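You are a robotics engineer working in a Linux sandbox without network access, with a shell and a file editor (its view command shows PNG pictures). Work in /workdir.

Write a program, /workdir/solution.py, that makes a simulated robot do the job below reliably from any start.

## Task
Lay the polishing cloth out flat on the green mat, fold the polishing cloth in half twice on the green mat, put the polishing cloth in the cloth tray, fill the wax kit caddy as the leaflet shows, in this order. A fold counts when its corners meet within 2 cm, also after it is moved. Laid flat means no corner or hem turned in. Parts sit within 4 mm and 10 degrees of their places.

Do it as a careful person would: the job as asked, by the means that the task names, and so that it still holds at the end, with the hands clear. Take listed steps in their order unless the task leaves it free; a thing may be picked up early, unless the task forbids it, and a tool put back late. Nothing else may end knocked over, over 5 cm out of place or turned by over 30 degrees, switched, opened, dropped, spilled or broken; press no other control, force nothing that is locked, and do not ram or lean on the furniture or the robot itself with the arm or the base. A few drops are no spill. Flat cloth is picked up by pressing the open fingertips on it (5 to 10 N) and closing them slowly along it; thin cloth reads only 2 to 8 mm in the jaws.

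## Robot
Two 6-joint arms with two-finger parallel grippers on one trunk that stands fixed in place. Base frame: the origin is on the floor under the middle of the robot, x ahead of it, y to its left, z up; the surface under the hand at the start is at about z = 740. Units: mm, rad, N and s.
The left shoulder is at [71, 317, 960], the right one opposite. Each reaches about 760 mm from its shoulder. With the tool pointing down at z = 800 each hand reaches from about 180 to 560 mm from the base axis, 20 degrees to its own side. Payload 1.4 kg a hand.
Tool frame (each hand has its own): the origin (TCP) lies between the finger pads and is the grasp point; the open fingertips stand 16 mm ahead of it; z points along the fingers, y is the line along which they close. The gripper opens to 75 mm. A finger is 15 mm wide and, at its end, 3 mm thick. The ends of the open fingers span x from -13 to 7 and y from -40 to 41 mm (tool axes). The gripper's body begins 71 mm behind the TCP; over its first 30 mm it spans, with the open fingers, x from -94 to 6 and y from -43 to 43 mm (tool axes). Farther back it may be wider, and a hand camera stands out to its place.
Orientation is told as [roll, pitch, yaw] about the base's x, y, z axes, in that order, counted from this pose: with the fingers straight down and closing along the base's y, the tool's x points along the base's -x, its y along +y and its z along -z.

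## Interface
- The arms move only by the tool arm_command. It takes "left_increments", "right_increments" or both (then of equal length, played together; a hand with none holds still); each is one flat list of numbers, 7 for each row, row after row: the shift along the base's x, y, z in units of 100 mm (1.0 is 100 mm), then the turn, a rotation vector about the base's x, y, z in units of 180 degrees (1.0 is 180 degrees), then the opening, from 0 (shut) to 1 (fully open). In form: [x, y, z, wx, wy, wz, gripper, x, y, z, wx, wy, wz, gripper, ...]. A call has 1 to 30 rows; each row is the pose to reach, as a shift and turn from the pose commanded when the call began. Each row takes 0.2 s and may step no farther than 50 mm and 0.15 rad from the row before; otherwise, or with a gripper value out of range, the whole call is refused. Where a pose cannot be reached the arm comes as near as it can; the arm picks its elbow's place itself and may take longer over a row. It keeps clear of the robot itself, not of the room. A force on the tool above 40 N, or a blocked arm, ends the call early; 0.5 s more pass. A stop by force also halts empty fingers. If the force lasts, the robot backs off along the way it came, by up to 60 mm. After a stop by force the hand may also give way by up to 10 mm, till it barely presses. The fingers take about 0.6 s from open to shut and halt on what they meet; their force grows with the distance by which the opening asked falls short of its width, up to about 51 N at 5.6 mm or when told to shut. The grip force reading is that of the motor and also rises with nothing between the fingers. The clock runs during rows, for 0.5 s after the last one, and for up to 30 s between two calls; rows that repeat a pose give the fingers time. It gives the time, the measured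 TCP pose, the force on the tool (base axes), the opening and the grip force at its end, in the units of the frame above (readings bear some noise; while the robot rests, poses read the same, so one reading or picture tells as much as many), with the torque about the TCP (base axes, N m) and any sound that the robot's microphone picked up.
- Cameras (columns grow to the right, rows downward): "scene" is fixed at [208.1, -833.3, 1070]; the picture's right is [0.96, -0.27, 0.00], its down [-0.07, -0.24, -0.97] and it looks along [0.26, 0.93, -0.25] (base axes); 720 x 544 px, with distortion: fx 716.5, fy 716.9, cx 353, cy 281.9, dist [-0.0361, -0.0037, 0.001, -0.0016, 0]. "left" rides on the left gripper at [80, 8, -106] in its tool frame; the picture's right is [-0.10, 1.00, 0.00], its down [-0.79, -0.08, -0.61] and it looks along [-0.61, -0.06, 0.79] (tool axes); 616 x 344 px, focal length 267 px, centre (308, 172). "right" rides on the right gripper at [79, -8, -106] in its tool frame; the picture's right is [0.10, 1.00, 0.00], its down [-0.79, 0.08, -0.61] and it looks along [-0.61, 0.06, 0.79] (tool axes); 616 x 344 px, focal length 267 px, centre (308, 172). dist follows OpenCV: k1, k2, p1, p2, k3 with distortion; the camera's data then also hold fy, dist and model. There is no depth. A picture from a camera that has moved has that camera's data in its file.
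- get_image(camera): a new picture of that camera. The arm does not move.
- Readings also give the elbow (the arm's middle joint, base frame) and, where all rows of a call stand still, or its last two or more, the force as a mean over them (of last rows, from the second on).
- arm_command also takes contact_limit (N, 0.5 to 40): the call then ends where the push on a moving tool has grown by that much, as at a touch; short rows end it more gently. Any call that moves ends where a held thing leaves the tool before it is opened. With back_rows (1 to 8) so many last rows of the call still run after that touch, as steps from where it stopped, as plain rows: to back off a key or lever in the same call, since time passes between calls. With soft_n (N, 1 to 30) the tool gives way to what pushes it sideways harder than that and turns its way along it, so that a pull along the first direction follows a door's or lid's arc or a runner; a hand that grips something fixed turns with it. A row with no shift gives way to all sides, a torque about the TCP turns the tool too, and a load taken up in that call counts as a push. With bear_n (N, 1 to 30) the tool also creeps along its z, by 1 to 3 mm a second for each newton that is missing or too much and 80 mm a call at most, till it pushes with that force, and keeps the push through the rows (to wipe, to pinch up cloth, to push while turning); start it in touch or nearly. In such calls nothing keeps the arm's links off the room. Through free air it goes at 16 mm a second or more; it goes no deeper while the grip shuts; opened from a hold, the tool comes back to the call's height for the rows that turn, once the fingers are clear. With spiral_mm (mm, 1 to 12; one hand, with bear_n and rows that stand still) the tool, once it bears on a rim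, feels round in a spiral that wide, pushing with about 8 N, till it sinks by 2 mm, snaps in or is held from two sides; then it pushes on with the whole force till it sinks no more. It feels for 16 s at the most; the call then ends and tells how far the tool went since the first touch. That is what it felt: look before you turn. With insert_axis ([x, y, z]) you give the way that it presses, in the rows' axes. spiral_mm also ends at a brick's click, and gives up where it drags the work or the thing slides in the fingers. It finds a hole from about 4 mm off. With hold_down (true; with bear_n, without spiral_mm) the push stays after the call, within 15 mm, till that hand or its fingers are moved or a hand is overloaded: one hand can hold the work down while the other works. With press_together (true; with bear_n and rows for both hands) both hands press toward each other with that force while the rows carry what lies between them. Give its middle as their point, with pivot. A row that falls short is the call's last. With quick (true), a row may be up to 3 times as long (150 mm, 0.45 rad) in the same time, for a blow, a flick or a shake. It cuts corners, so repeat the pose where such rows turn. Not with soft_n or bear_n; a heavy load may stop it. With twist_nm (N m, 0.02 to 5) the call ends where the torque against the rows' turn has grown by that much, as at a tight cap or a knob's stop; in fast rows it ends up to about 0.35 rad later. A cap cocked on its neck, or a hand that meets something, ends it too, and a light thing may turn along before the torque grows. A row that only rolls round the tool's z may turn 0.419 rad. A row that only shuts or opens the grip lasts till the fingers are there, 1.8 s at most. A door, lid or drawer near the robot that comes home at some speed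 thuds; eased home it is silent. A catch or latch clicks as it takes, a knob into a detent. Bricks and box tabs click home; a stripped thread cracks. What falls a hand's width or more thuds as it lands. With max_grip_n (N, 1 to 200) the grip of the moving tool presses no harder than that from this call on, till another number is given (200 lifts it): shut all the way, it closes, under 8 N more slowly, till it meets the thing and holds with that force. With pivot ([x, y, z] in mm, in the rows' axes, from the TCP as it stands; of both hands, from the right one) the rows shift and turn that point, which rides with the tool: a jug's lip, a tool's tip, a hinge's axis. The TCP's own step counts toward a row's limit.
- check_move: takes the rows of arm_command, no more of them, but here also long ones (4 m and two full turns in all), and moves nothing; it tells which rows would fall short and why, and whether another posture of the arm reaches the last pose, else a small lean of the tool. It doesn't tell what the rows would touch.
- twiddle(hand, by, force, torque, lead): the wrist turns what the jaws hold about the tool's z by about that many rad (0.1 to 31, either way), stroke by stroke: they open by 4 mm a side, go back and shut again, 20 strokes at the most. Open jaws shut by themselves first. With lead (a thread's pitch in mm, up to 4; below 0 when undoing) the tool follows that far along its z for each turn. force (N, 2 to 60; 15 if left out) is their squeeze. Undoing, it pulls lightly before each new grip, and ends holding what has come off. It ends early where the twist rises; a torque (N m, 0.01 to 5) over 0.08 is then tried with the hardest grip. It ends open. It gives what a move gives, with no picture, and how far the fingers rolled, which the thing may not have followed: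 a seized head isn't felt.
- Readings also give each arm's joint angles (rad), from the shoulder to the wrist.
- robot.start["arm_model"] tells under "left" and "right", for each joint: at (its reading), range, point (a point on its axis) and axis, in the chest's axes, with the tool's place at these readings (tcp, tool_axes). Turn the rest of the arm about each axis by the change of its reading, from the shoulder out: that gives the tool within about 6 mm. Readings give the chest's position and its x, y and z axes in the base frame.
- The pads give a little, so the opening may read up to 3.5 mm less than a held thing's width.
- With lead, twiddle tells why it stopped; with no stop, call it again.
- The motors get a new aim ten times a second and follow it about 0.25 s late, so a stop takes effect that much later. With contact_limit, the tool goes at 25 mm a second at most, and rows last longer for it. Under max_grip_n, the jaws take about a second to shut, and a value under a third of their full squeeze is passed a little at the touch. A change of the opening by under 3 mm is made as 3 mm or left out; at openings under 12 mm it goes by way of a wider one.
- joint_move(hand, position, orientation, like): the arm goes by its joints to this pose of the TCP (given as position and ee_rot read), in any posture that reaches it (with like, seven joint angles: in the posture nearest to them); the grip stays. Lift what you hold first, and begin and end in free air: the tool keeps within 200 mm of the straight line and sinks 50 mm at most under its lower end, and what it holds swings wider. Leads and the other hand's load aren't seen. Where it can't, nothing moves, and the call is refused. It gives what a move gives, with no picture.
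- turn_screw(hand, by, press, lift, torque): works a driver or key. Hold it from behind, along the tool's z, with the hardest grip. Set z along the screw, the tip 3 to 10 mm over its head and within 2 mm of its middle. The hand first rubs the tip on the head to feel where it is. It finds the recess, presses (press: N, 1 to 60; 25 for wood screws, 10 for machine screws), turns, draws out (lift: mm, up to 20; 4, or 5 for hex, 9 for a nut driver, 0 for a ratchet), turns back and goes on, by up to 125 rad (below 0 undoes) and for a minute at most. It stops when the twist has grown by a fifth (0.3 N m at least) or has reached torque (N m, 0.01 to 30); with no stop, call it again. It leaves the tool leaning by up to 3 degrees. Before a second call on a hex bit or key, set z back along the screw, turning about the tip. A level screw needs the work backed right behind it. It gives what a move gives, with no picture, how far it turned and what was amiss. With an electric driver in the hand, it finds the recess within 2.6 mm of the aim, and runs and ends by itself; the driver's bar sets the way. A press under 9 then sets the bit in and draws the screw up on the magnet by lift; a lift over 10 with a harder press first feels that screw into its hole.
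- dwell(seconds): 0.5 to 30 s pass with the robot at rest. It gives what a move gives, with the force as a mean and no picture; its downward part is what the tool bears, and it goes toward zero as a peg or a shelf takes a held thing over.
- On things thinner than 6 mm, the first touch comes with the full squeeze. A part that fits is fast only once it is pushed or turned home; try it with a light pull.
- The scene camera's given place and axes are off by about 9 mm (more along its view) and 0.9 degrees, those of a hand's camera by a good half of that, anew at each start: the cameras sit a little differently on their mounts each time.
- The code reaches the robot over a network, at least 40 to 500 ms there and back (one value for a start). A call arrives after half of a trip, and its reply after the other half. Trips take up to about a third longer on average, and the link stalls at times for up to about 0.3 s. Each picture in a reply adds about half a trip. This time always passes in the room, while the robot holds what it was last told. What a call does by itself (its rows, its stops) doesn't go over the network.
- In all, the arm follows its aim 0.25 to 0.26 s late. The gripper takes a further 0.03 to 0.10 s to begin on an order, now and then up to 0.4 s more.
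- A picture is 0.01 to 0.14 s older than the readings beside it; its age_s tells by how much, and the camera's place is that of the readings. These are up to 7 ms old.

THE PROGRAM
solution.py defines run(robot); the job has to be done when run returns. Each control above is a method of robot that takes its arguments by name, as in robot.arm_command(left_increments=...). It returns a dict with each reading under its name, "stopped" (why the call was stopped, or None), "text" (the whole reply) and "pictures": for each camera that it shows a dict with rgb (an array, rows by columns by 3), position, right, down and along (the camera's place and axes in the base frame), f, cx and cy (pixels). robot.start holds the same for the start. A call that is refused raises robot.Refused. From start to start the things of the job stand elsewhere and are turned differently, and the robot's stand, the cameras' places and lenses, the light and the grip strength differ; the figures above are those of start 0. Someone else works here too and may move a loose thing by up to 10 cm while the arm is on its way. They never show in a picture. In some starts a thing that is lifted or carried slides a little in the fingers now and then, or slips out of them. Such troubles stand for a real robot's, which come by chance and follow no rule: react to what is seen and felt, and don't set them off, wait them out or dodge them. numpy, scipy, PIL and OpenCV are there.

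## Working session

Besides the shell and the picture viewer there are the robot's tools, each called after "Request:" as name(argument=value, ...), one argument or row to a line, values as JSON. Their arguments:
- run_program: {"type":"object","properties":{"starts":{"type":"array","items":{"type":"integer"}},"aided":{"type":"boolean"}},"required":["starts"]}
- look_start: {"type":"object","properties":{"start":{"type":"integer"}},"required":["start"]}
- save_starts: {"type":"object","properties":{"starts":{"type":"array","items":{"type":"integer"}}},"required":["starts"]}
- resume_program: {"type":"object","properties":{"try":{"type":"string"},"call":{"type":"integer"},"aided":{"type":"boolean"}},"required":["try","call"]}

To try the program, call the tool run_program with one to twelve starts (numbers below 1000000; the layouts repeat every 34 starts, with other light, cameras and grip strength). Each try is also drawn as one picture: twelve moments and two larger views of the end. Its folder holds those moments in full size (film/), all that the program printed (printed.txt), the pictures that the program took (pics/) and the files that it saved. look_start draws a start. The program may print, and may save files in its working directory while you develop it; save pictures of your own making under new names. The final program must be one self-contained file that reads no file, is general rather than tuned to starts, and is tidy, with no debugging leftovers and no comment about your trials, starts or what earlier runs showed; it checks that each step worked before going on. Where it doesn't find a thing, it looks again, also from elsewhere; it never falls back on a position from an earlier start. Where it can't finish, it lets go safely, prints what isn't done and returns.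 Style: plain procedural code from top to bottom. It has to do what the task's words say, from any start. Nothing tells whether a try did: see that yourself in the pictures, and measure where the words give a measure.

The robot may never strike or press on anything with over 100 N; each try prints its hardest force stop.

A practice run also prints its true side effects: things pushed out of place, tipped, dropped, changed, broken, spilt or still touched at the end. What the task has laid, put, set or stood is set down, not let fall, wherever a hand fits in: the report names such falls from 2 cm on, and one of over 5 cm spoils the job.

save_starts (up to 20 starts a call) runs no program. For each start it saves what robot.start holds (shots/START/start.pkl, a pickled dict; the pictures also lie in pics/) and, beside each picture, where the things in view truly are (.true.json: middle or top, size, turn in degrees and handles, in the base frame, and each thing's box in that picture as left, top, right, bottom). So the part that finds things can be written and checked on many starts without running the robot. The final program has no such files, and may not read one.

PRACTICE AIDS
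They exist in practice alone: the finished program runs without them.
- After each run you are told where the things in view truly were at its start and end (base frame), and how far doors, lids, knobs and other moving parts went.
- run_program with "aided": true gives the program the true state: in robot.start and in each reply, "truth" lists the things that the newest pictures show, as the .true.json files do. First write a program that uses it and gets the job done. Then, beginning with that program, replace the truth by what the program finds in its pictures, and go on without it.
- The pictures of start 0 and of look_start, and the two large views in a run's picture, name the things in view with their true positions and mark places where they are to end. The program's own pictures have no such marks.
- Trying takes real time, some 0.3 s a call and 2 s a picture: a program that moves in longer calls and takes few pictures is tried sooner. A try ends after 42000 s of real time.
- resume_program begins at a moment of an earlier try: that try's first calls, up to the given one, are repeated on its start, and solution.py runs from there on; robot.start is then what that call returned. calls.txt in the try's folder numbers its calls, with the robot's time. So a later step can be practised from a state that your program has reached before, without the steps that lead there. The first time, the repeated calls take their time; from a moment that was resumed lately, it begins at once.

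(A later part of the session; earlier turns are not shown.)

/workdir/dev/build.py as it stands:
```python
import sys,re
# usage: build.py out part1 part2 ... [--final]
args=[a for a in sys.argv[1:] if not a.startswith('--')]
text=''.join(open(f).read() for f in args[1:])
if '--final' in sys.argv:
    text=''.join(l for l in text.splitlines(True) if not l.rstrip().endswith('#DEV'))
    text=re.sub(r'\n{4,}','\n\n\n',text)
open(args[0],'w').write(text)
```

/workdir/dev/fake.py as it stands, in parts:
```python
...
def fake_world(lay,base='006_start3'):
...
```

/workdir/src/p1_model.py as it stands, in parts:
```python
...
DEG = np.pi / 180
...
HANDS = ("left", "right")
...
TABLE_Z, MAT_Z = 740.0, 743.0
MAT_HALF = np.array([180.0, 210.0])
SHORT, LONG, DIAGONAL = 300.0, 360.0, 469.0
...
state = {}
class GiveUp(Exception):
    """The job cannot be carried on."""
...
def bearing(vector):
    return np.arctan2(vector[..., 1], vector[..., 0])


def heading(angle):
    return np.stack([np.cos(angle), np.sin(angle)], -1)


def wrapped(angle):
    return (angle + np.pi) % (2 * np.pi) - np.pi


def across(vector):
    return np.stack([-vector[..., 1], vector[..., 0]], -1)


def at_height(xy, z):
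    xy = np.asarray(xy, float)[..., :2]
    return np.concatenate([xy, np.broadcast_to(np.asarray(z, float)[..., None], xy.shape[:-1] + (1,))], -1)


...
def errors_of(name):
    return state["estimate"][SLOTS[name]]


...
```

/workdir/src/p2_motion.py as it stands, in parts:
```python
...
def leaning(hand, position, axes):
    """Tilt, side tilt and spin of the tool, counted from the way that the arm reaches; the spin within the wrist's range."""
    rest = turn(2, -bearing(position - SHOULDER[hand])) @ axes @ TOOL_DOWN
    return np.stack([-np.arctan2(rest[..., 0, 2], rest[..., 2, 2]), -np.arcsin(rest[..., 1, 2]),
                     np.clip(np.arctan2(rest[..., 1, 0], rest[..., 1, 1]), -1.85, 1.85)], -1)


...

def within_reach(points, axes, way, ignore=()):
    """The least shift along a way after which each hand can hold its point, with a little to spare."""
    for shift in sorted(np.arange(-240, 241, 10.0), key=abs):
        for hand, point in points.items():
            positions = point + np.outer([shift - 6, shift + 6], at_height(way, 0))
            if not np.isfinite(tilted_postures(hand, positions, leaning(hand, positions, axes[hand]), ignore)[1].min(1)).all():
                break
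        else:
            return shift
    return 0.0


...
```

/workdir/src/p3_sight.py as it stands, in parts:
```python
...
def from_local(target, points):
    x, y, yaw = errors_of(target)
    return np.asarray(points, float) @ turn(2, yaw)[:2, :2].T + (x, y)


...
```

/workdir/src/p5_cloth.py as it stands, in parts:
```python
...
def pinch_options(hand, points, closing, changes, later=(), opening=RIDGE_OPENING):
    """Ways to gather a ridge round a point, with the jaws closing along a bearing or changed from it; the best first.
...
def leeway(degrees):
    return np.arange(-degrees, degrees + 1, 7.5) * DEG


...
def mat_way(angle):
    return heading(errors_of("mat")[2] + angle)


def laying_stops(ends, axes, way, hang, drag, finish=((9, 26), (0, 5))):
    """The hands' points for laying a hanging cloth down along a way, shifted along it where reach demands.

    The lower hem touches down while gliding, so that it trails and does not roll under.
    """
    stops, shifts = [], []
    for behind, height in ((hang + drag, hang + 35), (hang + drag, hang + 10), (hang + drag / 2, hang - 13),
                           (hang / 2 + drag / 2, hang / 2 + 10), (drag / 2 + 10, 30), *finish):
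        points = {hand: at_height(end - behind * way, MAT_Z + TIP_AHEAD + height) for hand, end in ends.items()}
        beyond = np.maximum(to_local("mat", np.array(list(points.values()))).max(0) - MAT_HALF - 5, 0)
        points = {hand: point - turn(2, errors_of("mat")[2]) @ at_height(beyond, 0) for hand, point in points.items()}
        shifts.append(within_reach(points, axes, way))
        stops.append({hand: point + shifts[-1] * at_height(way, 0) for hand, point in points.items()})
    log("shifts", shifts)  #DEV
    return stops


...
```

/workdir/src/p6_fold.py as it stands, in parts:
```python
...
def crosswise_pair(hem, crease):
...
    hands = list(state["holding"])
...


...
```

```bash
cd /workdir; cat src/p6_fold.py; cat dev/e16.py; cat dev/t8.py; cat src/x_dev.py
```

```text
# ---------------------------------------------------------------- folding and stowing the cloth

def frame_of(outline, near=None):
    """The middle of a nearly oblong outline, and its axis that lies nearest to a way or to the mat's x."""
    corners = fit_rectangle(outline)
    sides = unit(np.roll(corners, -1, 0) - corners)
    return corners.mean(0), sides[np.argmax(sides @ (mat_way(0) if near is None else near))]


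def border(outline, point, way):
    """Where a ray from a point inside leaves the outline."""
    along, aside = (outline - point) @ way, np.abs((outline - point) @ across(way))
    return point + way * np.mean(along[np.argsort(aside + 1000 * (along < 0))[:10]])


def hover(hand, plan):
    travel(hand, motor_angles(hand, plan["place"] + 40 * UP, plan["axes"]), plan["opening"])


def edge_shift(hand, point, inward):
    """How far inward from a point the hand's own camera sees the cloth begin."""
    view, steps = look(hand), np.arange(-22, 22, 0.5)
    view["tag"] = "edge"  #DEV
    points = at_height(point + steps[:, None] * inward + np.arange(-24, 25, 6)[:, None, None] * across(inward), MAT_Z + 1)
    colours = sample(view["soft"], project(view, points))
    shift = np.median(steps[np.argmax(colours[..., 0] > 1.3 * colours[..., 1], 1)])
    log("EDGE", hand, shift)  #DEV
    return shift if shift > steps[0] else 0.0


def shifted(plan, shift):
    return dict(plan, place=plan["place"] + at_height(shift, 0))


def edge_options(hand, edge, inward, bite, rise, changes, later=()):
    """Grips that close across an edge, with the outer fingertip on the mat and the inner one higher by rise."""
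    lean = spun(rise / RIDGE_OPENING * at_height(-across(inward), 0))
    plans = pinch_options(hand, edge + (bite - RIDGE_OPENING / 2) * inward, bearing(inward), changes, later)
    plans = [dict(plan, axes=lean @ plan["axes"], place=plan["place"] + TIP_AHEAD * (plan["axes"] - lean @ plan["axes"])[:, 2] + (rise / 2 - 2) * UP)
             for plan in plans]
    plans = [dict(plan, q=motor_angles(hand, plan["place"], plan["axes"])) for plan in plans]
    return [plan for plan in plans if slack(plan["q"]) > 0.01 and slack(motor_angles(hand, plan["place"] + 45 * UP, plan["axes"])) > 0.01]


def crosswise_pair(hem, crease):
    """Pinches at both ends of a folded strip's short middle line; or None."""
    inward, changes, pairs = unit(crease - hem), leeway(22.5), []
    for hand in HANDS:
        if state["mode"] == "sweep":
            outer = [dict(plan, shift=at_height(RIDGE_OPENING / 2 * inward, 0)) for plan in edge_options(hand, hem, inward, 42, 6, leeway(7.5))]
        else:
            outer = [plan for plan in pinch_options(hand, hem + 7 * inward, bearing(inward) + np.pi / 2, leeway(7.5))
                     if plan["tilt"] > 6 * DEG and heading(plan["yaw"]) @ inward > 0]
        outer = [dict(plan, q=motor_angles(hand, plan["place"] + at_height(20 * inward, 0), plan["axes"]), cost=plan["cost"] + 2 * abs(plan["change"]))
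                 for plan in outer]
        points = crease - np.outer(6 + RIDGE_OPENING / 2 * np.abs(np.sin(changes)), inward)
        pair = best_pair({hand: [plan for plan in outer if slack(plan["q"]) > 0],
                          OTHER[hand]: pinch_options(OTHER[hand], points, bearing(inward) + np.pi / 2, changes)}, 200)
        if pair:
            pairs.append(dict(pair, outer=hand))
    return min(pairs, key=lambda pair: pair["cost"], default=None)


def strip_place():
    """The middle of the once folded cloth, and the way across it, at which both hands can best work on it."""
    places = []
    for angle in np.array([-52, -40, -26, 26, 40, 52]) * DEG:
        way = mat_way(angle)
        room = np.maximum(MAT_HALF + 3 - np.abs(heading(angle)) * SHORT / 4 - np.abs(across(heading(angle))) * LONG / 2, 0)
        for shift in itertools.product(*(np.linspace(-size, size, 1 + int(size // 12)) * (size >= 12) for size in room)):
            middle = from_local("mat", shift)
            laying = [pinch_options(hand, middle + (SHORT / 4 - 15) * way + sign * (LONG / 2 - 16) * across(way), bearing(way), leeway(15))
                      for hand, sign in zip(HANDS, (1, -1))]
            pair = all(laying) and crosswise_pair(middle - SHORT / 4 * way, middle + SHORT / 4 * way)
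            if pair:
                tops = {hand: at_height(plans[0]["point"] - 230 * way, MAT_Z + 170) for hand, plans in zip(HANDS, laying)}
                cramped = abs(within_reach(tops, {hand: plans[0]["axes"] for hand, plans in zip(HANDS, laying)}, way))
                places.append((pair["cost"] + 0.4 * (laying[0][0]["cost"] + laying[1][0]["cost"] + abs(angle)) + cramped / 80, middle, way))
    if not places:
        raise GiveUp("there is no place to fold the cloth")
    return min(places, key=lambda place: place[0])[1:]


def topple(way):
    """Open the hands and stroke their ridges over, so that the crease lies flat."""
    hands = list(state["holding"])
    rows = {hand: motor_angles(hand, goal_pose(hand)[0] + at_height(np.outer([4, 8, 12, 22, 32], way), [0, 1, 2, 4, 7]), goal_pose(hand)[1]) for hand in hands}
    if min(min(slack(q).min(), clearance(hand, q, 30.0, ("arm",)).min()) for hand, q in rows.items()) > 0:
        play(rows, {hand: np.array([8.0, 16, 24]) for hand in hands})


def fold_lengthwise(outline, place, way):
    """Pinch both ends of the long middle line, so that the halves hang side by side, and lay them down at a place."""
    middle, ahead = frame_of(outline)
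    turning, options, ends = wrapped(bearing(way) - bearing(ahead)), {}, {}
    for hand, sign in zip(HANDS, (1, -1)):
        inside = middle + sign * (LONG / 2 - 28) * across(ahead)
        point = (border(outline, inside, ahead) + border(outline, inside, -ahead)) / 2
        point = border(outline, point, sign * across(ahead)) - sign * 16 * across(ahead)
        ends[hand] = place + (SHORT / 4 - 20) * way + sign * (LONG / 2 - 14) * across(way)
        options[hand] = pinch_options(hand, point, bearing(ahead), leeway(15), [(ends[hand], turning)], state["fold opening"])
    pair = best_pair(options)
    if pair is None:
        return False
    axes = {hand: tool_turn(plan["yaw"] + turning) for hand, plan in pair["plans"].items()}
    log("ACT fold", pair["cost"], to_local("mat", place), bearing(way) / DEG)  #DEV
    held = pinch(pair["plans"], within=2.2) and lift_and_lay(laying_stops(ends, axes, way, SHORT / 2 - 22, 115), axes)
    if held and state["topple"]:
        topple(way)
    let_go(opening=24.0)
    return held


def second_lay(plans, inward):
    """Where and which way the hands can best lay down the twice folded cloth: their last places and axes, and the way."""
    middle, ways = (plans["left"]["place"] + plans["right"]["place"]) / 2, []
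    turned = wrapped(bearing(inward) - bearing(mat_way(0)))
    for kept, sense, x, y in itertools.product((0, 0.5, 1), (-1, 1), (-80, -40, 0, 40, 80), (130, 90, 50)):
        swing = turn(2, (kept - 1) * turned)
        way, end = sense * across(swing[:2, :2] @ inward), from_local("mat", (x, sense * y))
        corners = end + np.array([[20, 75], [20, -75], [-160, 75], [-160, -75]]) @ [way, across(way)]
        if np.any(np.abs(to_local("mat", corners)) > MAT_HALF):
            continue
        places = {hand: at_height(end, middle[2]) + swing @ (plan["place"] - middle) for hand, plan in plans.items()}
        axes, q = {hand: swing @ plan["axes"] for hand, plan in plans.items()}, {}
        cost = 0.4 * kept * abs(turned) + abs(x) / 400 + (130 - y) / 400 + 0.6 * (sense > 0)
        for hand in HANDS:
            points = places[hand] + at_height(np.outer([0, -120, -230], way), [0, 85, 170])
            options, costs = tilted_postures(hand, points, leaning(hand, points, axes[hand]))
            q[hand], cost = options[np.arange(3), np.argmin(costs, 1)], cost + np.minimum(costs.min(1), (np.inf, np.inf, 6)) @ (1, 0.3, 0.3)
        cost += np.nan_to_num(np.maximum(22 - arms_gap("left", q["left"], q["right"]), 0)) @ (1, 0.5, 0.5) / 25
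        ways.append((cost, {hand: place[:2] for hand, place in places.items()}, axes, way))
    best = min(ways, key=lambda option: option[0])
    log("ACT lay2", best[0], to_local("mat", sum(best[1].values()) / 2), bearing(best[3]) / DEG)  #DEV
    return best[1:]


def fold_crosswise(outline, way):
    """Pinch both ends of the strip's short middle line, hang it, and lay it down sideways."""
    middle, inward = frame_of(outline, way)
    middle = (border(outline, middle - 40 * inward, across(inward)) + border(outline, middle - 40 * inward, -across(inward))) / 2
    hem, crease = border(outline, middle, -inward), border(outline, middle, inward)
    pair = crosswise_pair(hem, crease)
    if pair is None:
        return False
    plans, outer = pair["plans"], pair["outer"]
    log("ACT fold2", outer, pair["cost"], int(arms_gap("left", plans["left"]["q"], plans["right"]["q"])), [(hand[0], int(plan["change"] / DEG), int(plan["yaw"] / DEG), int(plan["tilt"] / DEG)) for hand, plan in plans.items()])  #DEV
    park(outer)
    held = pinch({OTHER[outer]: plans[OTHER[outer]]}, 4.0, 2.5)
    cloth_truth("crease")  #DEV
    if held:
        hover(outer, plans[outer])
        plan = plans[outer] = shifted(plans[outer], edge_shift(outer, hem, inward) * inward)
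        if state["mode"] == "back":
            press({outer: plan}, BRUSH_PUSH, 2.5)
            slide_pressing({outer: state["back"] * inward}, BRUSH_PUSH)
            slide(outer, goal_pose(outer)[0] + 16 * UP, step=8.0)
            look(outer)["tag"] = "pushed"  #DEV
            cloth_truth("pushed")  #DEV
        held = pinch({outer: plan}, 8.0, 2.5, 22.0 if state["mode"] == "force" else PINCH_PUSH)
        cloth_truth("rim")  #DEV
    if held:
        ends, axes, way = second_lay({hand: dict(plan, place=goal_pose(hand)[0]) for hand, plan in plans.items()}, inward)
        state["fold way"] = way
        held = lift_and_lay(laying_stops(ends, axes, way, LONG / 2 - 22, 90, ((9, 28), (0, 8))), axes)
    let_go(opening=24.0)
    return held


def stow(outline):
    """Take the folded cloth by its last crease and draw it over the rim into the tray, so that its layers stay taut."""
    centre, tray_axes, _ = state["fixtures"]["tray"]
    way, hand = -tray_axes[:2, 1], "right"
    middle, ahead = frame_of(outline, state["fold way"])
    end, edge = centre[:2] + 82 * way, border(outline, middle, ahead)
    turning = wrapped(bearing(way) - bearing(ahead))
    park(OTHER[hand])
    for bite, rise, push in ((32, 8, 0.0), (44, 9, PINCH_PUSH)):
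        plans = edge_options(hand, edge, -ahead, bite, rise, leeway(15), [(end, turning)])
        if not plans:
            return False
        hover(hand, plans[0])
        plan = shifted(plans[0], -edge_shift(hand, edge, -ahead) * ahead)
        plan = dict(plan, shift=at_height(-RIDGE_OPENING / 2 * ahead, 0)) if push else dict(plan, place=plan["place"] + 1.5 * UP, shift=3 * UP)
        log("ACT stow", bite)  #DEV
        if pinch({hand: plan}, 15.0, 4.0, push):
            break
        let_go(opening=RIDGE_OPENING)
    else:
        return False
    cloth_truth("taken")  #DEV
    height, lift, axes = MAT_Z + TIP_AHEAD, state["stow lift"], {hand: tool_turn(plan["yaw"] + turning)}
    carry({hand: [at_height(plan["point"] + 20 * ahead, height + lift), at_height(centre[:2] - 130 * way, height + lift)]}, 16, axes, ("tray",))
    cloth_truth("lifted")  #DEV
    look(hand)["tag"] = "lifted"  #DEV
    points = [at_height(end - 110 * way, height + min(lift, 140)), at_height(end - 20 * way, height + 60), at_height(end, height + 35), at_height(end - 12 * way, height + 10)]
    held = carry({hand: points}, 16, axes, ("tray",)) and holds()
    cloth_truth("held")  #DEV
    look(hand)["tag"] = "held"  #DEV
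    let_go(opening=24.0, ignore=("tray",))
    return held


STARTS = [0, 1, 2, 4, 6, 8, 9, 11, 13, 17, 22, 26]


def params(k):
    state.update({"finish": (((0, 30), (14, 21), (36, 4)), ((0, 26), (22, 16), (44, 4)))[k % 2], "fold opening": (42.0, 46.0, 50.0)[k % 3],
                  "topple": k % 4 != 3, "mode": "back sweep back force back sweep back sweep back force back back".split()[k], "back": (20, 16)[k // 6],
                  "stow lift": (70, 110, 195)[k // 2 % 3]})


def run(robot):
    wake(robot)
    try:
        calibrate()
        true_room()
        state["floor"] = 870
        params(STARTS.index(layout()))
        log("layout", layout(), "PARAMS", [state[key] for key in ("finish", "fold opening", "topple", "mode", "back", "stow lift")])
        for n in range(4):
            try:
                done = open_up(*survey_cloth())
            except GiveUp as e:
                log("TROUBLE", e)
                done = False
            let_go()
            log("CHAIN", done)
            if done or time.time() - state["t0"] > 1700:
                break
        outline, tips = survey_cloth()
        for act in "ppLp":
            if lies_flat(outline) or area_of(outline) < 0.7 * LONG * SHORT or time.time() - state["t0"] > 3900:
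                break
            way = roomier_way(outline)
            log("DEPTH", depth_of(outline), act, way)
            try:
                log("DONE", lay_again(outline, tips) if act == "L" else pull_taut(outline, way) or pull_taut(outline, -way))
            except GiveUp as e:
                log("TROUBLE", e)
            let_go()
            outline, tips = survey_cloth()
        log("FLAT" if lies_flat(outline) else "NOT FLAT")
        if area_of(outline) > 0.9 * LONG * SHORT:
            place, way = strip_place()
            log("DONE", fold_lengthwise(outline, place, way))
            outline, tips = survey_cloth()
            lies_flat(outline)
            if area_of(outline) > 0.62 * LONG * SHORT:
                return
            log("DONE", fold_crosswise(outline, way))
            outline, tips = survey_cloth()
            lies_flat(outline)
            if area_of(outline) > 0.38 * LONG * SHORT:
                return
            log("DONE", stow(outline))
            spot = at_height(from_local("mat", (0, -355)), MAT_Z)
            look_from("right", spot + 130 * np.array([[1, 1, 0], [1, -1, 0], [-1, 1, 0], [-1, -1, 0]]), spot + (-30, 0, 300), FULL_OPENING)["tag"] = "tray"
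            cloth_truth("end", ("right", "scene"))
    except Exception as e:
        import traceback
        log("GIVEUP", traceback.format_exc())
    finally:
        dump()
# dry run of the cloth steps with an ideal cloth
from fake import *
import multiprocessing as mp, traceback
def poly(c):
    c=np.array(list(c)+[c[0]],float)
    if cv2.contourArea(c.astype(np.float32),True)<0: c=c[::-1]
    return np.vstack([np.linspace(a,b,int(length(b-a)/2),endpoint=False) for a,b in zip(c,c[1:])])
def oblong(c,u,w,l): return poly([c+a*u*w/2+b*across(u)*l/2 for a,b in ((1,1),(1,-1),(-1,-1),(-1,1))])
cloth={}
def setup(lay,seed=0):
    fake_world(lay); params(int(os.environ['K']) if 'K' in os.environ else STARTS.index(lay) if lay in STARTS else 0); S.cloth_truth=lambda *a:None; lines=[]; S.log=lambda *w: lines.append(w)
    rng=np.random.default_rng(seed)
    S.cloth_outline=lambda v: cloth['o']; S.edge_shift=lambda *a:0.0
    S.hem_trace=lambda v,tip,side: 1.0+(tip['xy'][1]<cloth['o'].mean(0)[1])*float(os.environ.get('RIGHT',0))
    orig=S.__dict__.setdefault('_lift',S.lift_and_lay); ostops=S.__dict__.setdefault('_stops',S.laying_stops)
    def stops(ends,axes,way,hang,drag,*a,**k):
        cloth.update(way=way,hang=hang); return ostops(ends,axes,way,hang,drag,*a,**k)
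    def lift(st,axes):
        r=orig(st,axes); way,hang=cloth['way'],cloth['hang']; n=across(way); m=np.mean([goal_pose(h)[0][:2] for h in axes],0); d=rng.normal(0,NOISE,2)
        if hang==425: cloth['o']=poly([m+30*way,m-280*way+70*n,m-435*way+d,m-300*way-70*n])
        elif hang==225: cloth['o']=poly([m+234*n,m-230*way+42*n+d,m-195*way+d,m-230*way-42*n+d,m-234*n])
        elif hang==215: cloth['o']=poly([m+234*n,m-214*way+94*n+d,m-140*way+d,m-214*way-94*n+d,m-234*n])
        elif hang==128: cloth['o']=oblong(m-55*way,way,150,358)
        elif hang==158: cloth['o']=oblong(m-70*way,way,180,150)
        else: cloth['o']=oblong(m-125*way,way,270,358)
        return r
    S.laying_stops=stops; S.lift_and_lay=lift
    return lines
NOISE=float(os.environ.get('NOISE',0))
def fmt(lines):
    out=''
    for w in lines:
        if w[0].startswith(('ACT f','ACT l','ACT b','ACT s')): out+='\n    '+str([np.round(x,1).tolist() if isinstance(x,(float,np.ndarray)) else np.round(x).tolist() if isinstance(x,list) and not isinstance(x[0],tuple) else '' if isinstance(x,dict) else x for x in w])
        elif w[0]=='PINCHED' and os.environ.get('P'): out+=' P'+str([(h[0],c,y,t) for h,_,c,y,t in w[1]])
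        elif w[0]=='LAY': out+=' LAY'
        elif w[0]=='SURVEY' and w[3]>1: out+=' V%d'%w[3]
        elif w[0]=='shifts' and np.any(w[1]): out+=' sh'+str(np.array(w[1]).astype(int).tolist())
        elif w[0]=='GAP' and w[1]<15: out+=' GAP%d'%w[1]
        elif w[0]=='BEYOND' and not out.endswith('BEYOND'): out+=' BEYOND'
    return out.replace("'",'').replace(', ',',')
def one(lay):
    lines=setup(lay,int(os.environ.get('SEED',0))+lay); m=errors_of('mat')[:2]; t=time.time(); res=[]
    only=os.environ.get('ONLY','open,far,pull,again,fold1,fold2,stow').split(',')
    def attempt(name,f):
        if name not in only: return
        try: r=f()
        except GiveUp as e: r='FAIL %s'%e
        except Exception: r=traceback.format_exc()
        try: let_go()
        except GiveUp as e: r='FAIL2 %s'%e; state['holding'].clear()
        if r!=True: res.append((name,r))
        survey_cloth()
    cloth['o']=poly(from_local('mat',[[-90,0],[0,90],[80,10],[10,-100]]))
    attempt('open',lambda:open_up(*survey_cloth()))
    u=mat_way(0); c=from_local('mat',(np.clip(nearest_hem()+160,-20,28),0))
    attempt('far',lambda:pull_taut(oblong(c-20*u,u,258,358),1))
    attempt('pull',lambda:pull_taut(oblong(c+20*u,u,258,358),-1))
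    cloth['o']=oblong(c+20*u,u,258,358)
    attempt('again',lambda:lay_again(cloth['o'],tips_of(cloth['o'])))
    if 'fold1' in only:
        t0=time.time(); place,way=strip_place(); res.append('plan %.0fs'%(time.time()-t0))
    attempt('fold1',lambda:fold_lengthwise(oblong(c,u,298,356),place,way))
    attempt('fold2',lambda:fold_crosswise(cloth['o'],way))
    attempt('stow',lambda:stow(cloth['o']))
    return '%d %s %s sim %.0f cpu %.0f %s'%(lay,m,res,state['robot'].t,time.time()-t,fmt(lines))
if __name__=='__main__':
    with mp.Pool(2) as P:
        for r in P.imap(one,[int(a) for a in sys.argv[1:]]): print(r,flush=True)
def dump(name="views"):
    keep = [{k: v for k, v in view.items() if k not in ("soft",)} for view in state["pictures"]]
    pickle.dump({"views": keep, **{k: v for k, v in state.items() if k not in ("robot", "pictures", "reading")}, "reading": {k: v for k, v in state["reading"].items() if k != "pictures"}}, open(name + ".pkl", "wb"))


def truth(name, cam="scene"):
    r = state["robot"].get_image(camera=cam)
    for t in r.get("truth", []):
        if t["name"] == name:
            return t


SHAPES = {"polish bottle": [(21, 115)], "glass rinse bottle": [(19, 110)], "tire gel bottle": [(17, 100)], "detailing brush": [(13, 129), (35, 30)],
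          "car wax tin": [(28, 46)], "buffing pad": [(23, 55)], "waxing pad": [(23, 55)]}


def layout():
    if "layout" in state:
        return state["layout"]
    things = {t["name"]: t for t in state["robot"].start["truth"]}
    return min(LAYOUTS, key=lambda s: sum(length(np.array(things[k]["centre"][:2]) - v) for k, v in LAYOUTS[s].items() if k in things))


def from_true(xy):
    return from_local("mat", np.asarray(xy, float)[..., :2] - LAYOUTS[layout()]["cloth tray"] - (0, 355))


def true_room():
    x, y, yaw = errors_of("mat")
    for name, shape in SHAPES.items():
        state["parts"][name] = {"xy": from_true(LAYOUTS[layout()][name]), "foot": 740.0, "shape": shape}
    state["fixtures"]["tray"] = (at_height(from_local("mat", (0, -355)), 754), turn(2, yaw), np.array([128, 113, 14.0]))
    state["fixtures"]["leaflet"] = (np.array([x + 228 + 65 + 40, y - 30, 872 - 20]), turn(1, 0.46), np.array([45, 260, 150.0]))


def cloth_truth(tag="", cams=("scene", "right", "left")):
    t = None
    for cam in cams:
        t = t or truth("polishing cloth", cam)
    if t is None:
        return None
    c = np.array(t["own_corners"])
    log("TRUTH", tag, np.c_[c[:, :2] - LAYOUTS[layout()]["cloth tray"] - (0, 355), c[:, 2] - 743].astype(int).tolist(), "open", t["lies_open"], "top", t["top_z"] - 743, "sides", length(c - np.roll(c, -1, 0)).round(), "diag", length(c[:2] - c[2:]).round())
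    state.setdefault("truths", []).append((len(state["pictures"]), tag, t))
    return t
```

```bash
cd /workdir/dev; cat fake.py; cat load.py; cat mk.sh; cat > t11.py <<'E'
# feasibility of crosswise_pair per layout and mode
from fake import *
import multiprocessing as mp
def one(lay):
    fake_world(lay); S.log=lambda *w:None; out='%d %s'%(lay,errors_of('mat')[:2].round())
    for mode in ('back','sweep'):
        state['mode']=mode; out+='\n   '+mode
        for angle in np.array([-64,-52,-40,-26,0,26,40,52,64])*DEG:
            way=mat_way(angle); best=None
            room = np.maximum(MAT_HALF + 3 - np.abs(heading(angle)) * SHORT / 4 - np.abs(across(heading(angle))) * LONG / 2, 0)
            n=0
            for shift in itertools.product(*(np.linspace(-size, size, 1 + int(size // 20)) * (size >= 20) for size in room)):
                middle=from_local('mat',shift)
                laying = [pinch_options(hand, middle + (SHORT / 4 - 15) * way + sign * (LONG / 2 - 16) * across(way), bearing(way), leeway(15)) for hand, sign in zip(HANDS, (1, -1))]
                p=crosswise_pair(middle - SHORT / 4 * way, middle + SHORT / 4 * way)
                c=(p['cost'] if p else 9, all(laying))
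                if best is None or c[0]+3*(not c[1])<best[0]+3*(not best[1]): best=c
            out+=' %d:%.1f%s'%(angle/DEG,best[0],'' if best[1] else '!')
    return out
if __name__=='__main__':
    with mp.Pool(2) as P:
        for r in P.imap(one,[int(a) for a in sys.argv[1:]]): print(r,flush=True)
E
time python3 t11.py 0 1 2 4 6 8 9 11 13 17 22 26
```

```text
# a kinematic stand-in for the robot: checks rows and lets plans be tried without the simulator
from load import *
class Refused(Exception): pass
class Fake:
    Refused=Refused
    def __init__(s,start):
        s.start=start; s.t=0; s.pose={h:chain(h,state['aim'][h])[2:] for h in HANDS}; s.w={h:75. for h in HANDS}; s.calls=0
    def reading(s):
        r={'stopped':None,'text':'','time_s':s.t}
        for h in HANDS:
            q=solve_chain(h,*s.pose[h]); sg=1 if h=='left' else -1
            assert not np.isnan(q).any()
            q=q-FRICTION_LAG*state['sense'][h]-yielding(h,state['goal'][h],state['push'][h])
            r[h+'_joint angles']=[-sg*q[0],q[1],0,q[2],q[3],sg*q[4]+np.pi/2,sg*q[5]]; r[h+'_grip_width']=max(s.w[h],2.5); r[h+'_force']=[0,0,0]
        return r
    def arm_command(s,**k):
        for h in HANDS:
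            if h+'_increments' in k:
                rows=np.reshape(k[h+'_increments'],(-1,7)); assert len(rows)<=30
                p0,R0=s.pose[h]; p,R=p0,R0
                for r in rows:
                    p2=p0+r[:3]*100; R2=spun(r[3:6]*np.pi)@R0
                    if length(p2-p)>50 or length(turn_between(R,R2))>0.15: raise Refused('step')
                    p,R=p2,R2
                s.pose[h]=(p,R); s.w[h]=rows[-1,6]*75; n=len(rows)
        s.t+=0.2*n+0.8; s.calls+=1
        return s.reading()
    def dwell(s,seconds): return s.reading()
    def get_image(s,camera): return {'pictures':{},'truth':[]}
def fake_world(lay,base='006_start3'):
    V=load(base)
    start=pickle.load(open(f'/workdir/shots/{lay}/start.pkl','rb'))
    start['truth']=[{'name':k,'centre':v} for k,v in LAYOUTS[lay].items() if k!='caddy yaw']
    state['holding']={}; state['pictures']=[]; state['push']={h:np.zeros(3) for h in HANDS}; state['layout']=lay
    errors_of('mat')[:]=[*(np.array(LAYOUTS[lay]['cloth tray'])+(0,355)),0]
    for h,sg in (('left',1),('right',-1)):
        state['goal'][h]=state['aim'][h]=np.array([sg*0.75,-0.15,1.65,1.35,0,0]); state['sense'][h]=np.zeros(6)
    state['robot']=Fake(start); state['reading']=state['robot'].reading(); state['parts']={}; state['fixtures']={}
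    true_room(); state['floor']=870
    def look(hand):
        v={"hand":hand,"rgb":V[0]['rgb'],"q":read_angles(hand),"sense":read_sense(hand),"opening":jaw_width(hand),"other":read_angles(OTHER[hand]),"f":V[0]['f'],"centre":V[0]['centre'],'number':0}
        place_view(v); state['pictures'].append(v); return v
    S.look=look; S.register_on_mat=lambda *a:True
import sys,os,pickle,glob,time; sys.path.insert(0,'/workdir'); os.chdir('/tmp')
import solution as S
from solution import *
np.set_printoptions(precision=1,suppress=True,linewidth=200)
def load(path):
    d=pickle.load(open(path if path.startswith('/') else '/workdir/runs/'+path+'/views.pkl','rb'))
    state.clear(); state.update(d); state['pictures']=d['views']; state['t0']=time.time()
    for v in d['views']: v['soft']=cv2.GaussianBlur(v['rgb'].astype(np.float32),(0,0),0.8)+4
    return d['views']
def show(ims,cols,name='m',scale=1):
    ims=[np.ascontiguousarray(i if i.ndim==3 else np.dstack([i]*3)).astype(np.uint8) for i in ims]
    H=max(i.shape[0] for i in ims); W=max(i.shape[1] for i in ims)
    ims=[np.pad(i,((0,H-i.shape[0]),(0,W-i.shape[1]),(0,0))) for i in ims]
    ims+=[ims[0]*0]*(-len(ims)%cols)
    im=np.vstack([np.hstack(ims[k:k+cols]) for k in range(0,len(ims),cols)])
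    if scale!=1: im=cv2.resize(im,None,fx=scale,fy=scale,interpolation=cv2.INTER_AREA if scale<1 else cv2.INTER_CUBIC)
    cv2.imwrite(f'/workdir/view/{name}.png',im[:,:,::-1])
def label(im,text):
    im=np.ascontiguousarray(im.astype(np.uint8)); cv2.putText(im,str(text),(3,14),0,0.5,(0,0,0),3); cv2.putText(im,str(text),(3,14),0,0.5,(255,255,0),1); return im
def ortho(vs,cell=1.0,half=(230,280),z=MAT_Z+2):
    vs=vs if isinstance(vs,list) else [vs]
    m=errors_of('mat')
    x,y=np.meshgrid(np.arange(half[0],-half[0],-cell),np.arange(half[1],-half[1],-cell),indexing='ij')
    P=at_height(np.stack([x+m[0],y+m[1]],-1),z)
    im=np.zeros(x.shape+(3,),np.uint8)
    for v in vs[::-1]:
        ok=sees(v,P); im[ok]=sample(v['rgb'],np.clip(project(v,P),-9,9999))[ok]
    def pix(xy): 
        xy=np.asarray(xy)[...,:2]; return np.stack([(half[1]-(xy[...,1]-m[1]))/cell,(half[0]-(xy[...,0]-m[0]))/cell],-1).round().astype(np.int32)
    return im,pix
def tp(p): return tuple(int(a) for a in p)
def mat_offset(run):
    import json,re
    s=int(run.split('start')[1].split('/')[0])%34
    T={0:(440,100),1:(490,-200),2:(340,150),3:(440,150),4:(390,-100),5:(390,100),6:(340,0),7:(440,150),8:(490,-100),9:(440,0),10:(440,50),11:(390,100),12:(440,-150),13:(390,150),14:(490,-100),15:(340,100),16:(340,100),17:(440,0),18:(390,0),19:(440,100),20:(490,-100),21:(490,-100),22:(440,250),23:(390,0),24:(440,150),25:(440,150),26:(440,-50),27:(490,0),28:(440,-150),29:(490,-100),30:(490,-100),31:(390,0),32:(390,-100),33:(390,-100)}
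    c=np.array(T[s],float)
    return lambda xy: from_local('mat',np.asarray(xy,float)[...,:2]-c)
#!/bin/bash
cd /workdir; python3 dev/build.py solution.py src/p[1-8]*.py src/x_layouts.py src/x_dev.py "$@"; python3 -m py_compile solution.py
0 [440. 100.]
   back -64:1.1 -52:1.3 -40:9.0 -26:9.0 0:9.0 26:1.7 40:1.3! 52:0.9! 64:1.0!
   sweep -64:0.8 -52:1.1 -40:2.8 -26:2.8 0:1.8 26:1.3 40:1.2! 52:0.9! 64:0.8!
1 [ 490. -200.]
   back -64:1.1! -52:1.3! -40:1.9! -26:9.0! 0:9.0 26:9.0 40:9.0 52:9.0 64:1.6
   sweep -64:1.0! -52:9.0! -40:9.0! -26:2.3! 0:9.0 26:9.0 40:9.0 52:9.0 64:1.2
2 [340. 150.]
   back -64:1.1 -52:1.1 -40:1.1 -26:9.0 0:9.0 26:2.7 40:2.5 52:1.3 64:0.9
   sweep -64:0.7 -52:0.8 -40:0.9 -26:1.2 0:1.4 26:1.2 40:0.8 52:0.8 64:0.8
4 [ 390. -100.]
   back -64:1.4 -52:1.0 -40:0.9 -26:3.6 0:9.0 26:2.5 40:1.3 52:1.0 64:1.1
   sweep -64:0.8 -52:0.8 -40:0.8 -26:0.9 0:1.5 26:1.3 40:1.2 52:0.8 64:0.8
6 [340.   0.]
   back -64:1.1 -52:1.0 -40:2.7 -26:2.7 0:9.0 26:2.7 40:2.5 52:1.0 64:1.0
   sweep -64:0.8 -52:0.9 -40:0.9 -26:0.9 0:1.7 26:0.9 40:0.8 52:0.9 64:0.9
8 [ 490. -100.]
   back -64:1.0! -52:1.3! -40:1.8! -26:2.2! 0:9.0 26:9.0 40:9.0 52:9.0 64:1.5
   sweep -64:0.9! -52:1.2! -40:2.4! -26:1.9! 0:3.1 26:9.0 40:9.0 52:9.0 64:1.1
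9 [440.   0.]
   back -64:1.1! -52:1.1 -40:1.1 -26:1.7 0:9.0 26:1.9 40:1.4 52:1.1 64:1.1
   sweep -64:0.8! -52:0.9 -40:1.2 -26:1.3 0:2.1 26:1.4 40:1.2 52:1.0 64:0.8
11 [390. 100.]
   back -64:1.1 -52:1.1 -40:1.1 -26:2.5 0:9.0 26:3.6 40:0.9 52:0.9 64:1.0
   sweep -64:0.7 -52:0.8 -40:1.1 -26:1.3 0:1.6 26:1.0 40:0.8 52:0.8 64:0.8
13 [390. 150.]
   back -64:1.1 -52:1.1 -40:1.5 -26:9.0 0:9.0 26:3.5 40:0.9! 52:0.9 64:1.1
   sweep -64:0.7 -52:0.9 -40:1.3 -26:3.3 0:1.4 26:1.3 40:0.9! 52:0.8 64:0.8
17 [440.   0.]
   back -64:1.5 -52:1.1 -40:1.1 -26:1.7 0:9.0 26:1.9 40:1.4 52:1.1 64:1.1
   sweep -64:0.8 -52:0.9 -40:1.2 -26:1.3 0:2.1 26:1.4 40:1.2 52:1.0 64:0.8
22 [440. 250.]
   back -64:2.1 -52:9.0 -40:9.0 -26:9.0 0:9.0 26:1.8! 40:1.4! 52:1.0! 64:0.9!
   sweep -64:1.7 -52:9.0 -40:9.0 -26:9.0 0:1.5 26:9.0! 40:9.0! 52:9.0! 64:1.3!
26 [440. -50.]
   back -64:1.1 -52:1.1 -40:1.3 -26:1.7 0:9.0 26:2.5 40:1.4 52:1.1 64:1.1
   sweep -64:0.8 -52:0.9 -40:1.2 -26:1.3 0:1.8 26:1.9 40:1.3 52:1.0 64:0.8
real	1m59.604s
user	3m18.977s
sys	0m17.179s
```

```bash
cd /workdir; sed -i 's/for angle in np.array(\[-52, -40, -26, 26, 40, 52\]) \* DEG:/for angle in np.array([-64, -52, -40, 40, 52, 64]) * DEG:/' src/p6_fold.py; dev/mk.sh dev/e16.py; cd dev; time ONLY=far,pull,again,fold1,fold2,stow python3 t8.py 0 1 2 4 6 8 9 11 13 17 22 26
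```

```text
0 [440. 100.] ['plan 3s'] sim 239 cpu 18 
    [ACT brush,[[78.0,165.0],[78.0,-165.0]],,[(-14,12),(30,20)]] V2
    [ACT brush,[[-112.0,165.0],[-112.0,-165.0]],,[(-45,0),(74,0)]] V2 LAY V3
    [ACT fold,0.3,[0.0,-13.3],-64.0] V2
    [ACT fold2,left,1.1,28,[(l,0,-64,32),(r,0,-64,-32)]]
    [ACT lay2,1.1,[-80.0,-50.0],-154.0] V2
    [ACT stow,32] V2
1 [ 490. -200.] ['plan 2s'] sim 226 cpu 13 
    [ACT brush,[[58.0,165.0],[58.0,-165.0]],,[(-14,40),(0,20)]] V2
    [ACT brush,[[-112.0,165.0],[-112.0,-165.0]],,[(-45,0),(0,0)]] V2 LAY V2
    [ACT fold,0.5,[0.0,66.7],64.0] V2
    [ACT fold2,right,1.2,25,[(l,22,266,40),(r,0,-26,-8)]]
    [ACT lay2,1.6,[-80.0,130.0],122.0] sh[20,20,0,0,0,0,0] V2
    [ACT stow,32] V2
2 [340. 150.] ['plan 17s'] sim 237 cpu 34 
    [ACT brush,[[123.0,165.0],[123.0,-165.0]],,[(30,36),(90,16)]] V2
    [ACT brush,[[-67.0,165.0],[-67.0,-165.0]],,[(-75,-16),(0,-36)]] V2 LAY V2
    [ACT fold,0.7,[0.0,-26.9],-40.0] sh[130,130,80,30,0,0,0] V2
    [ACT fold2,left,1.1,25,[(l,0,-39,28),(r,0,140,40)]]
    [ACT lay2,0.9,[0.0,-50.0],-130.0] V2
    [ACT stow,32] V2
4 [ 390. -100.] ['plan 7s'] sim 224 cpu 26 
    [ACT brush,[[80.0,165.0],[80.0,-165.0]],,[(-135,-24),(74,0)]] V2
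    [ACT brush,[[-110.0,165.0],[-110.0,-165.0]],,[(0,-32),(60,-24)]] V2 LAY V3
    [ACT fold,0.4,[0.0,-13.3],64.0] sh[0,0,0,0,40,0,0] V2
    [ACT fold2,right,1.1,28,[(l,0,64,-32),(r,0,64,32)]]
    [ACT lay2,0.6,[0.0,-130.0],-26.0] sh[0,10,0,0,0,0,0] V2
    [ACT stow,32] V2
6 [340.   0.] ['plan 23s'] sim 234 cpu 41 
    [ACT brush,[[123.0,165.0],[123.0,-165.0]],,[(-14,24),(90,0)]] V2
    [ACT brush,[[-67.0,165.0],[-67.0,-165.0]],,[(-45,-16),(45,-16)]] V2 LAY V2
    [ACT fold,0.5,[0.0,-43.1],52.0] sh[150,150,100,40,10,0,0] V2
    [ACT fold2,right,1.0,28,[(l,0,51,-32),(r,0,51,32)]]
    [ACT lay2,0.7,[80.0,-130.0],-38.0] sh[0,10,0,0,0,0,0] V2
    [ACT stow,32] V2
8 [ 490. -100.] ['plan 3s'] sim 231 cpu 13 
    [ACT brush,[[78.0,165.0],[78.0,-165.0]],,[(0,36),(14,24)]] V2
    [ACT brush,[[-112.0,165.0],[-112.0,-165.0]],,[(-30,0),(14,0)]] V2 LAY V3
    [ACT fold,0.7,[0.0,13.3],64.0] GAP14 V2
    [ACT fold2,right,1.1,27,[(l,14,258,40),(r,0,-26,0)]]
    [ACT lay2,0.7,[0.0,-50.0],-26.0] V2
    [ACT stow,32] V2
9 [440.   0.] ['plan 5s'] sim 225 cpu 20 
    [ACT brush,[[78.0,165.0],[78.0,-165.0]],,[(0,16),(14,16)]] V2
    [ACT brush,[[-112.0,165.0],[-112.0,-165.0]],,[(-45,0),(45,0)]] V2 LAY V3
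    [ACT fold,0.5,[0.0,14.4],52.0] V3
    [ACT fold2,right,1.0,23,[(l,0,52,-24),(r,0,52,40)]]
    [ACT lay2,0.4,[0.0,-130.0],-38.0] V2
    [ACT stow,32] V2
11 [390. 100.] ['plan 14s', ('fold1', 'FAIL the right hand cannot carry the cloth that way')] sim 221 cpu 24 
    [ACT brush,[[80.0,165.0],[80.0,-165.0]],,[(-105,-12),(30,12)]] V2
    [ACT brush,[[-110.0,165.0],[-110.0,-165.0]],,[(-60,-24),(0,-32)]] V2 LAY V3
    [ACT fold,0.3,[0.0,66.7],-64.0] sh[-20,-30,0,0,60,0,0] BEYOND V2
    [ACT fold2,left,0.1,152,[(l,0,0,0),(r,0,90,0)]]
    [ACT lay2,0.7,[0.0,-90.0],-135.0] V2
    [ACT stow,32] V2
13 [390. 150.] ['plan 5s'] sim 235 cpu 16 
    [ACT brush,[[80.0,165.0],[80.0,-165.0]],,[(0,12),(45,16)]] V2
    [ACT brush,[[-110.0,165.0],[-110.0,-165.0]],,[(-75,0),(0,-32)]] V2 LAY V2
    [ACT fold,0.6,[0.0,14.4],-52.0] sh[70,70,30,0,10,0,0] V2
    [ACT fold2,left,1.3,25,[(l,0,-51,32),(r,-7,-59,-32)]]
    [ACT lay2,1.0,[-80.0,-50.0],-142.0] V2
    [ACT stow,32] V2
17 [440.   0.] ['plan 6s'] sim 214 cpu 17 
    [ACT brush,[[78.0,165.0],[78.0,-165.0]],,[(0,16),(14,16)]] V2
    [ACT brush,[[-112.0,165.0],[-112.0,-165.0]],,[(-45,0),(45,0)]] V2 LAY V3
    [ACT fold,0.8,[0.0,-14.4],-52.0] V2
    [ACT fold2,left,1.0,25,[(l,0,-51,36),(r,0,-51,-28)]]
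    [ACT lay2,1.0,[-80.0,-50.0],-142.0] V2
    [ACT stow,32] V2
22 [440. 250.] ['plan 3s'] sim 251 cpu 22 
    [ACT brush,[[78.0,165.0],[78.0,-165.0]],,[(14,36),(14,40)]] V2
    [ACT brush,[[-112.0,165.0],[-112.0,-165.0]],,[(60,0),(74,0)]] V2 LAY V3
    [ACT fold,0.6,[0.0,-66.7],-64.0] V2
    [ACT fold2,left,2.1,25,[(l,0,-64,40),(r,-22,93,36)]]
    [ACT lay2,0.8,[-80.0,-130.0],-154.0] V2
    [ACT stow,32] V2
26 [440. -50.] ['plan 3s'] sim 229 cpu 12 
    [ACT brush,[[78.0,165.0],[78.0,-165.0]],,[(0,36),(14,12)]] V2
    [ACT brush,[[-112.0,165.0],[-112.0,-165.0]],,[(-60,0),(45,0)]] V2 LAY V3
    [ACT fold,0.6,[0.0,14.4],52.0] V2
    [ACT fold2,right,1.1,25,[(l,0,231,28),(r,0,51,40)]]
    [ACT lay2,0.5,[0.0,-130.0],-38.0] V2
    [ACT stow,32] V2
real	2m11.622s
user	4m4.332s
sys	0m9.988s
```

```bash
cd /workdir; python3 - <<'E'
import re
p='src/p6_fold.py'; s=open(p).read()
old=s[s.index('def strip_place():'):s.index('def topple(way):')]
new='''def forward(way):
    """A way or its opposite, whichever leads away from the robot."""
    return way * np.sign(way[0])


def strip_place():
    """The middle of the once folded cloth, and the way across it, at which both hands can best work on it."""
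    places = []
    for angle in np.array([-140, -128, -116, -64, -52, -40, 40, 52, 64, 116, 128, 140]) * DEG:
        way = mat_way(angle)
        room = MAT_HALF + 3 - np.abs(heading(angle)) * SHORT / 4 - np.abs(across(heading(angle))) * LONG / 2
        for y in np.linspace(-room[1], room[1], 1 + int(room[1] // 16)):
            middle = from_local("mat", (0, y))
            laying = {hand: pinch_options(hand, middle + (SHORT / 4 - 15) * way + sign * (LONG / 2 - 16) * across(forward(way)), bearing(way), leeway(15))
                      for hand, sign in zip(HANDS, (1, -1))}
            if not all(laying.values()):
                continue
            tops = {hand: at_height(plans[0]["point"] - 230 * way, MAT_Z + 170) for hand, plans in laying.items()}
            shift = within_reach(tops, {hand: plans[0]["axes"] for hand, plans in laying.items()}, way, 80)
            pair = shift is not None and crosswise_pair(middle - SHORT / 4 * way, middle + SHORT / 4 * way)
            if pair:
                cost = pair["cost"] + 0.4 * sum(plans[0]["cost"] for plans in laying.values()) + abs(shift) / 50 + max(-room[0], 0) / 40
                places.append((cost, middle, way))
    if not places:
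        raise GiveUp("there is no place to fold the cloth")
    return min(places, key=lambda place: place[0])[1:]


'''
s=s.replace(old,new)
s=s.replace('turning, options, ends = wrapped(bearing(way) - bearing(ahead)), {}, {}','turning, options, ends = wrapped(bearing(forward(way)) - bearing(ahead)), {}, {}')
s=s.replace('ends[hand] = place + (SHORT / 4 - 20) * way + sign * (LONG / 2 - 14) * across(way)','ends[hand] = place + (SHORT / 4 - 20) * way + sign * (LONG / 2 - 14) * across(forward(way))')
open(p,'w').write(s)
p='src/p2_motion.py'; s=open(p).read()
s=s.replace('''def within_reach(points, axes, way, ignore=()):
    """The least shift along a way after which each hand can hold its point, with a little to spare."""
    for shift in sorted(np.arange(-240, 241, 10.0), key=abs):''','''def within_reach(points, axes, way, most=240):
    """The least shift along a way after which each hand can hold its point, with a little to spare; or None."""
    for shift in sorted(np.arange(-most, most + 1, 10.0), key=abs):''')
s=s.replace('''leaning(hand, positions, axes[hand]), ignore)[1].min(1)).all():
                break
        else:
            return shift
    return 0.0''','''leaning(hand, positions, axes[hand]))[1].min(1)).all():
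                break
        else:
            return shift
    return None''')
open(p,'w').write(s)
p='src/p5_cloth.py'; s=open(p).read()
s=s.replace('shifts.append(within_reach(points, axes, way))','shifts.append(within_reach(points, axes, way) or 0.0)')
open(p,'w').write(s)
E
dev/mk.sh dev/e16.py; cd dev; time ONLY=fold1,fold2,stow python3 t8.py 0 1 2 4 6 8 9 11 13 17 22 26
```

```text
0 [440. 100.] ['plan 7s'] sim 126 cpu 21 
    [ACT fold,0.3,[0.0,0.0],116.0] V2
    [ACT fold2,right,1.2,25,[(l,0,295,40),(r,0,115,28)]]
    [ACT lay2,0.4,[0.0,-130.0],-32.0] V2
    [ACT stow,32] V2
1 [ 490. -200.] ['plan 5s'] sim 113 cpu 18 
    [ACT fold,0.5,[0.0,26.9],-140.0] V2
    [ACT fold2,left,1.1,30,[(l,0,-50,40),(r,0,39,40)]]
    [ACT lay2,1.1,[0.0,130.0],20.0] sh[0,0,30,0,0,0,0] V2
    [ACT stow,32] V3
2 [340. 150.] ['plan 9s'] sim 133 cpu 22 
    [ACT fold,0.7,[0.0,33.3],-64.0] sh[170,180,130,80,140,80,70] BEYOND V2
    [ACT fold2,left,1.1,25,[(l,0,-63,40),(r,0,116,28)]]
    [ACT lay2,0.5,[0.0,-130.0],-154.0] V2
    [ACT stow,32] V2
4 [ 390. -100.] ['plan 10s'] sim 120 cpu 19 
    [ACT fold,0.4,[0.0,26.9],140.0] V2
    [ACT fold2,right,1.4,16,[(l,0,319,40),(r,0,139,24)]]
    [ACT lay2,0.6,[0.0,-130.0],-20.0] sh[0,20,0,0,0,0,0] V2
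    [ACT stow,32] V2multiprocessing.pool.RemoteTraceback: 
"""
Traceback (most recent call last):
  File "/workdir/dev/t8.py", line 61, in one
    t0=time.time(); place,way=strip_place(); res.append('plan %.0fs'%(time.time()-t0))
                              ~~~~~~~~~~~^^
  File "/workdir/solution.py", line 1605, in strip_place
    raise GiveUp("there is no place to fold the cloth")
solution.GiveUp: there is no place to fold the cloth
"""

The above exception was the direct cause of the following exception:

Traceback (most recent call last):
  File "/workdir/dev/t8.py", line 68, in <module>
    for r in P.imap(one,[int(a) for a in sys.argv[1:]]): print(r,flush=True)
             ~~~~~~^^^^^^^^^^^^^^^^^^^^^^^^^^^^^^^^^^^^
solution.GiveUp: there is no place to fold the cloth

real	0m50.855s
user	1m36.948s
sys	0m2.669s
```

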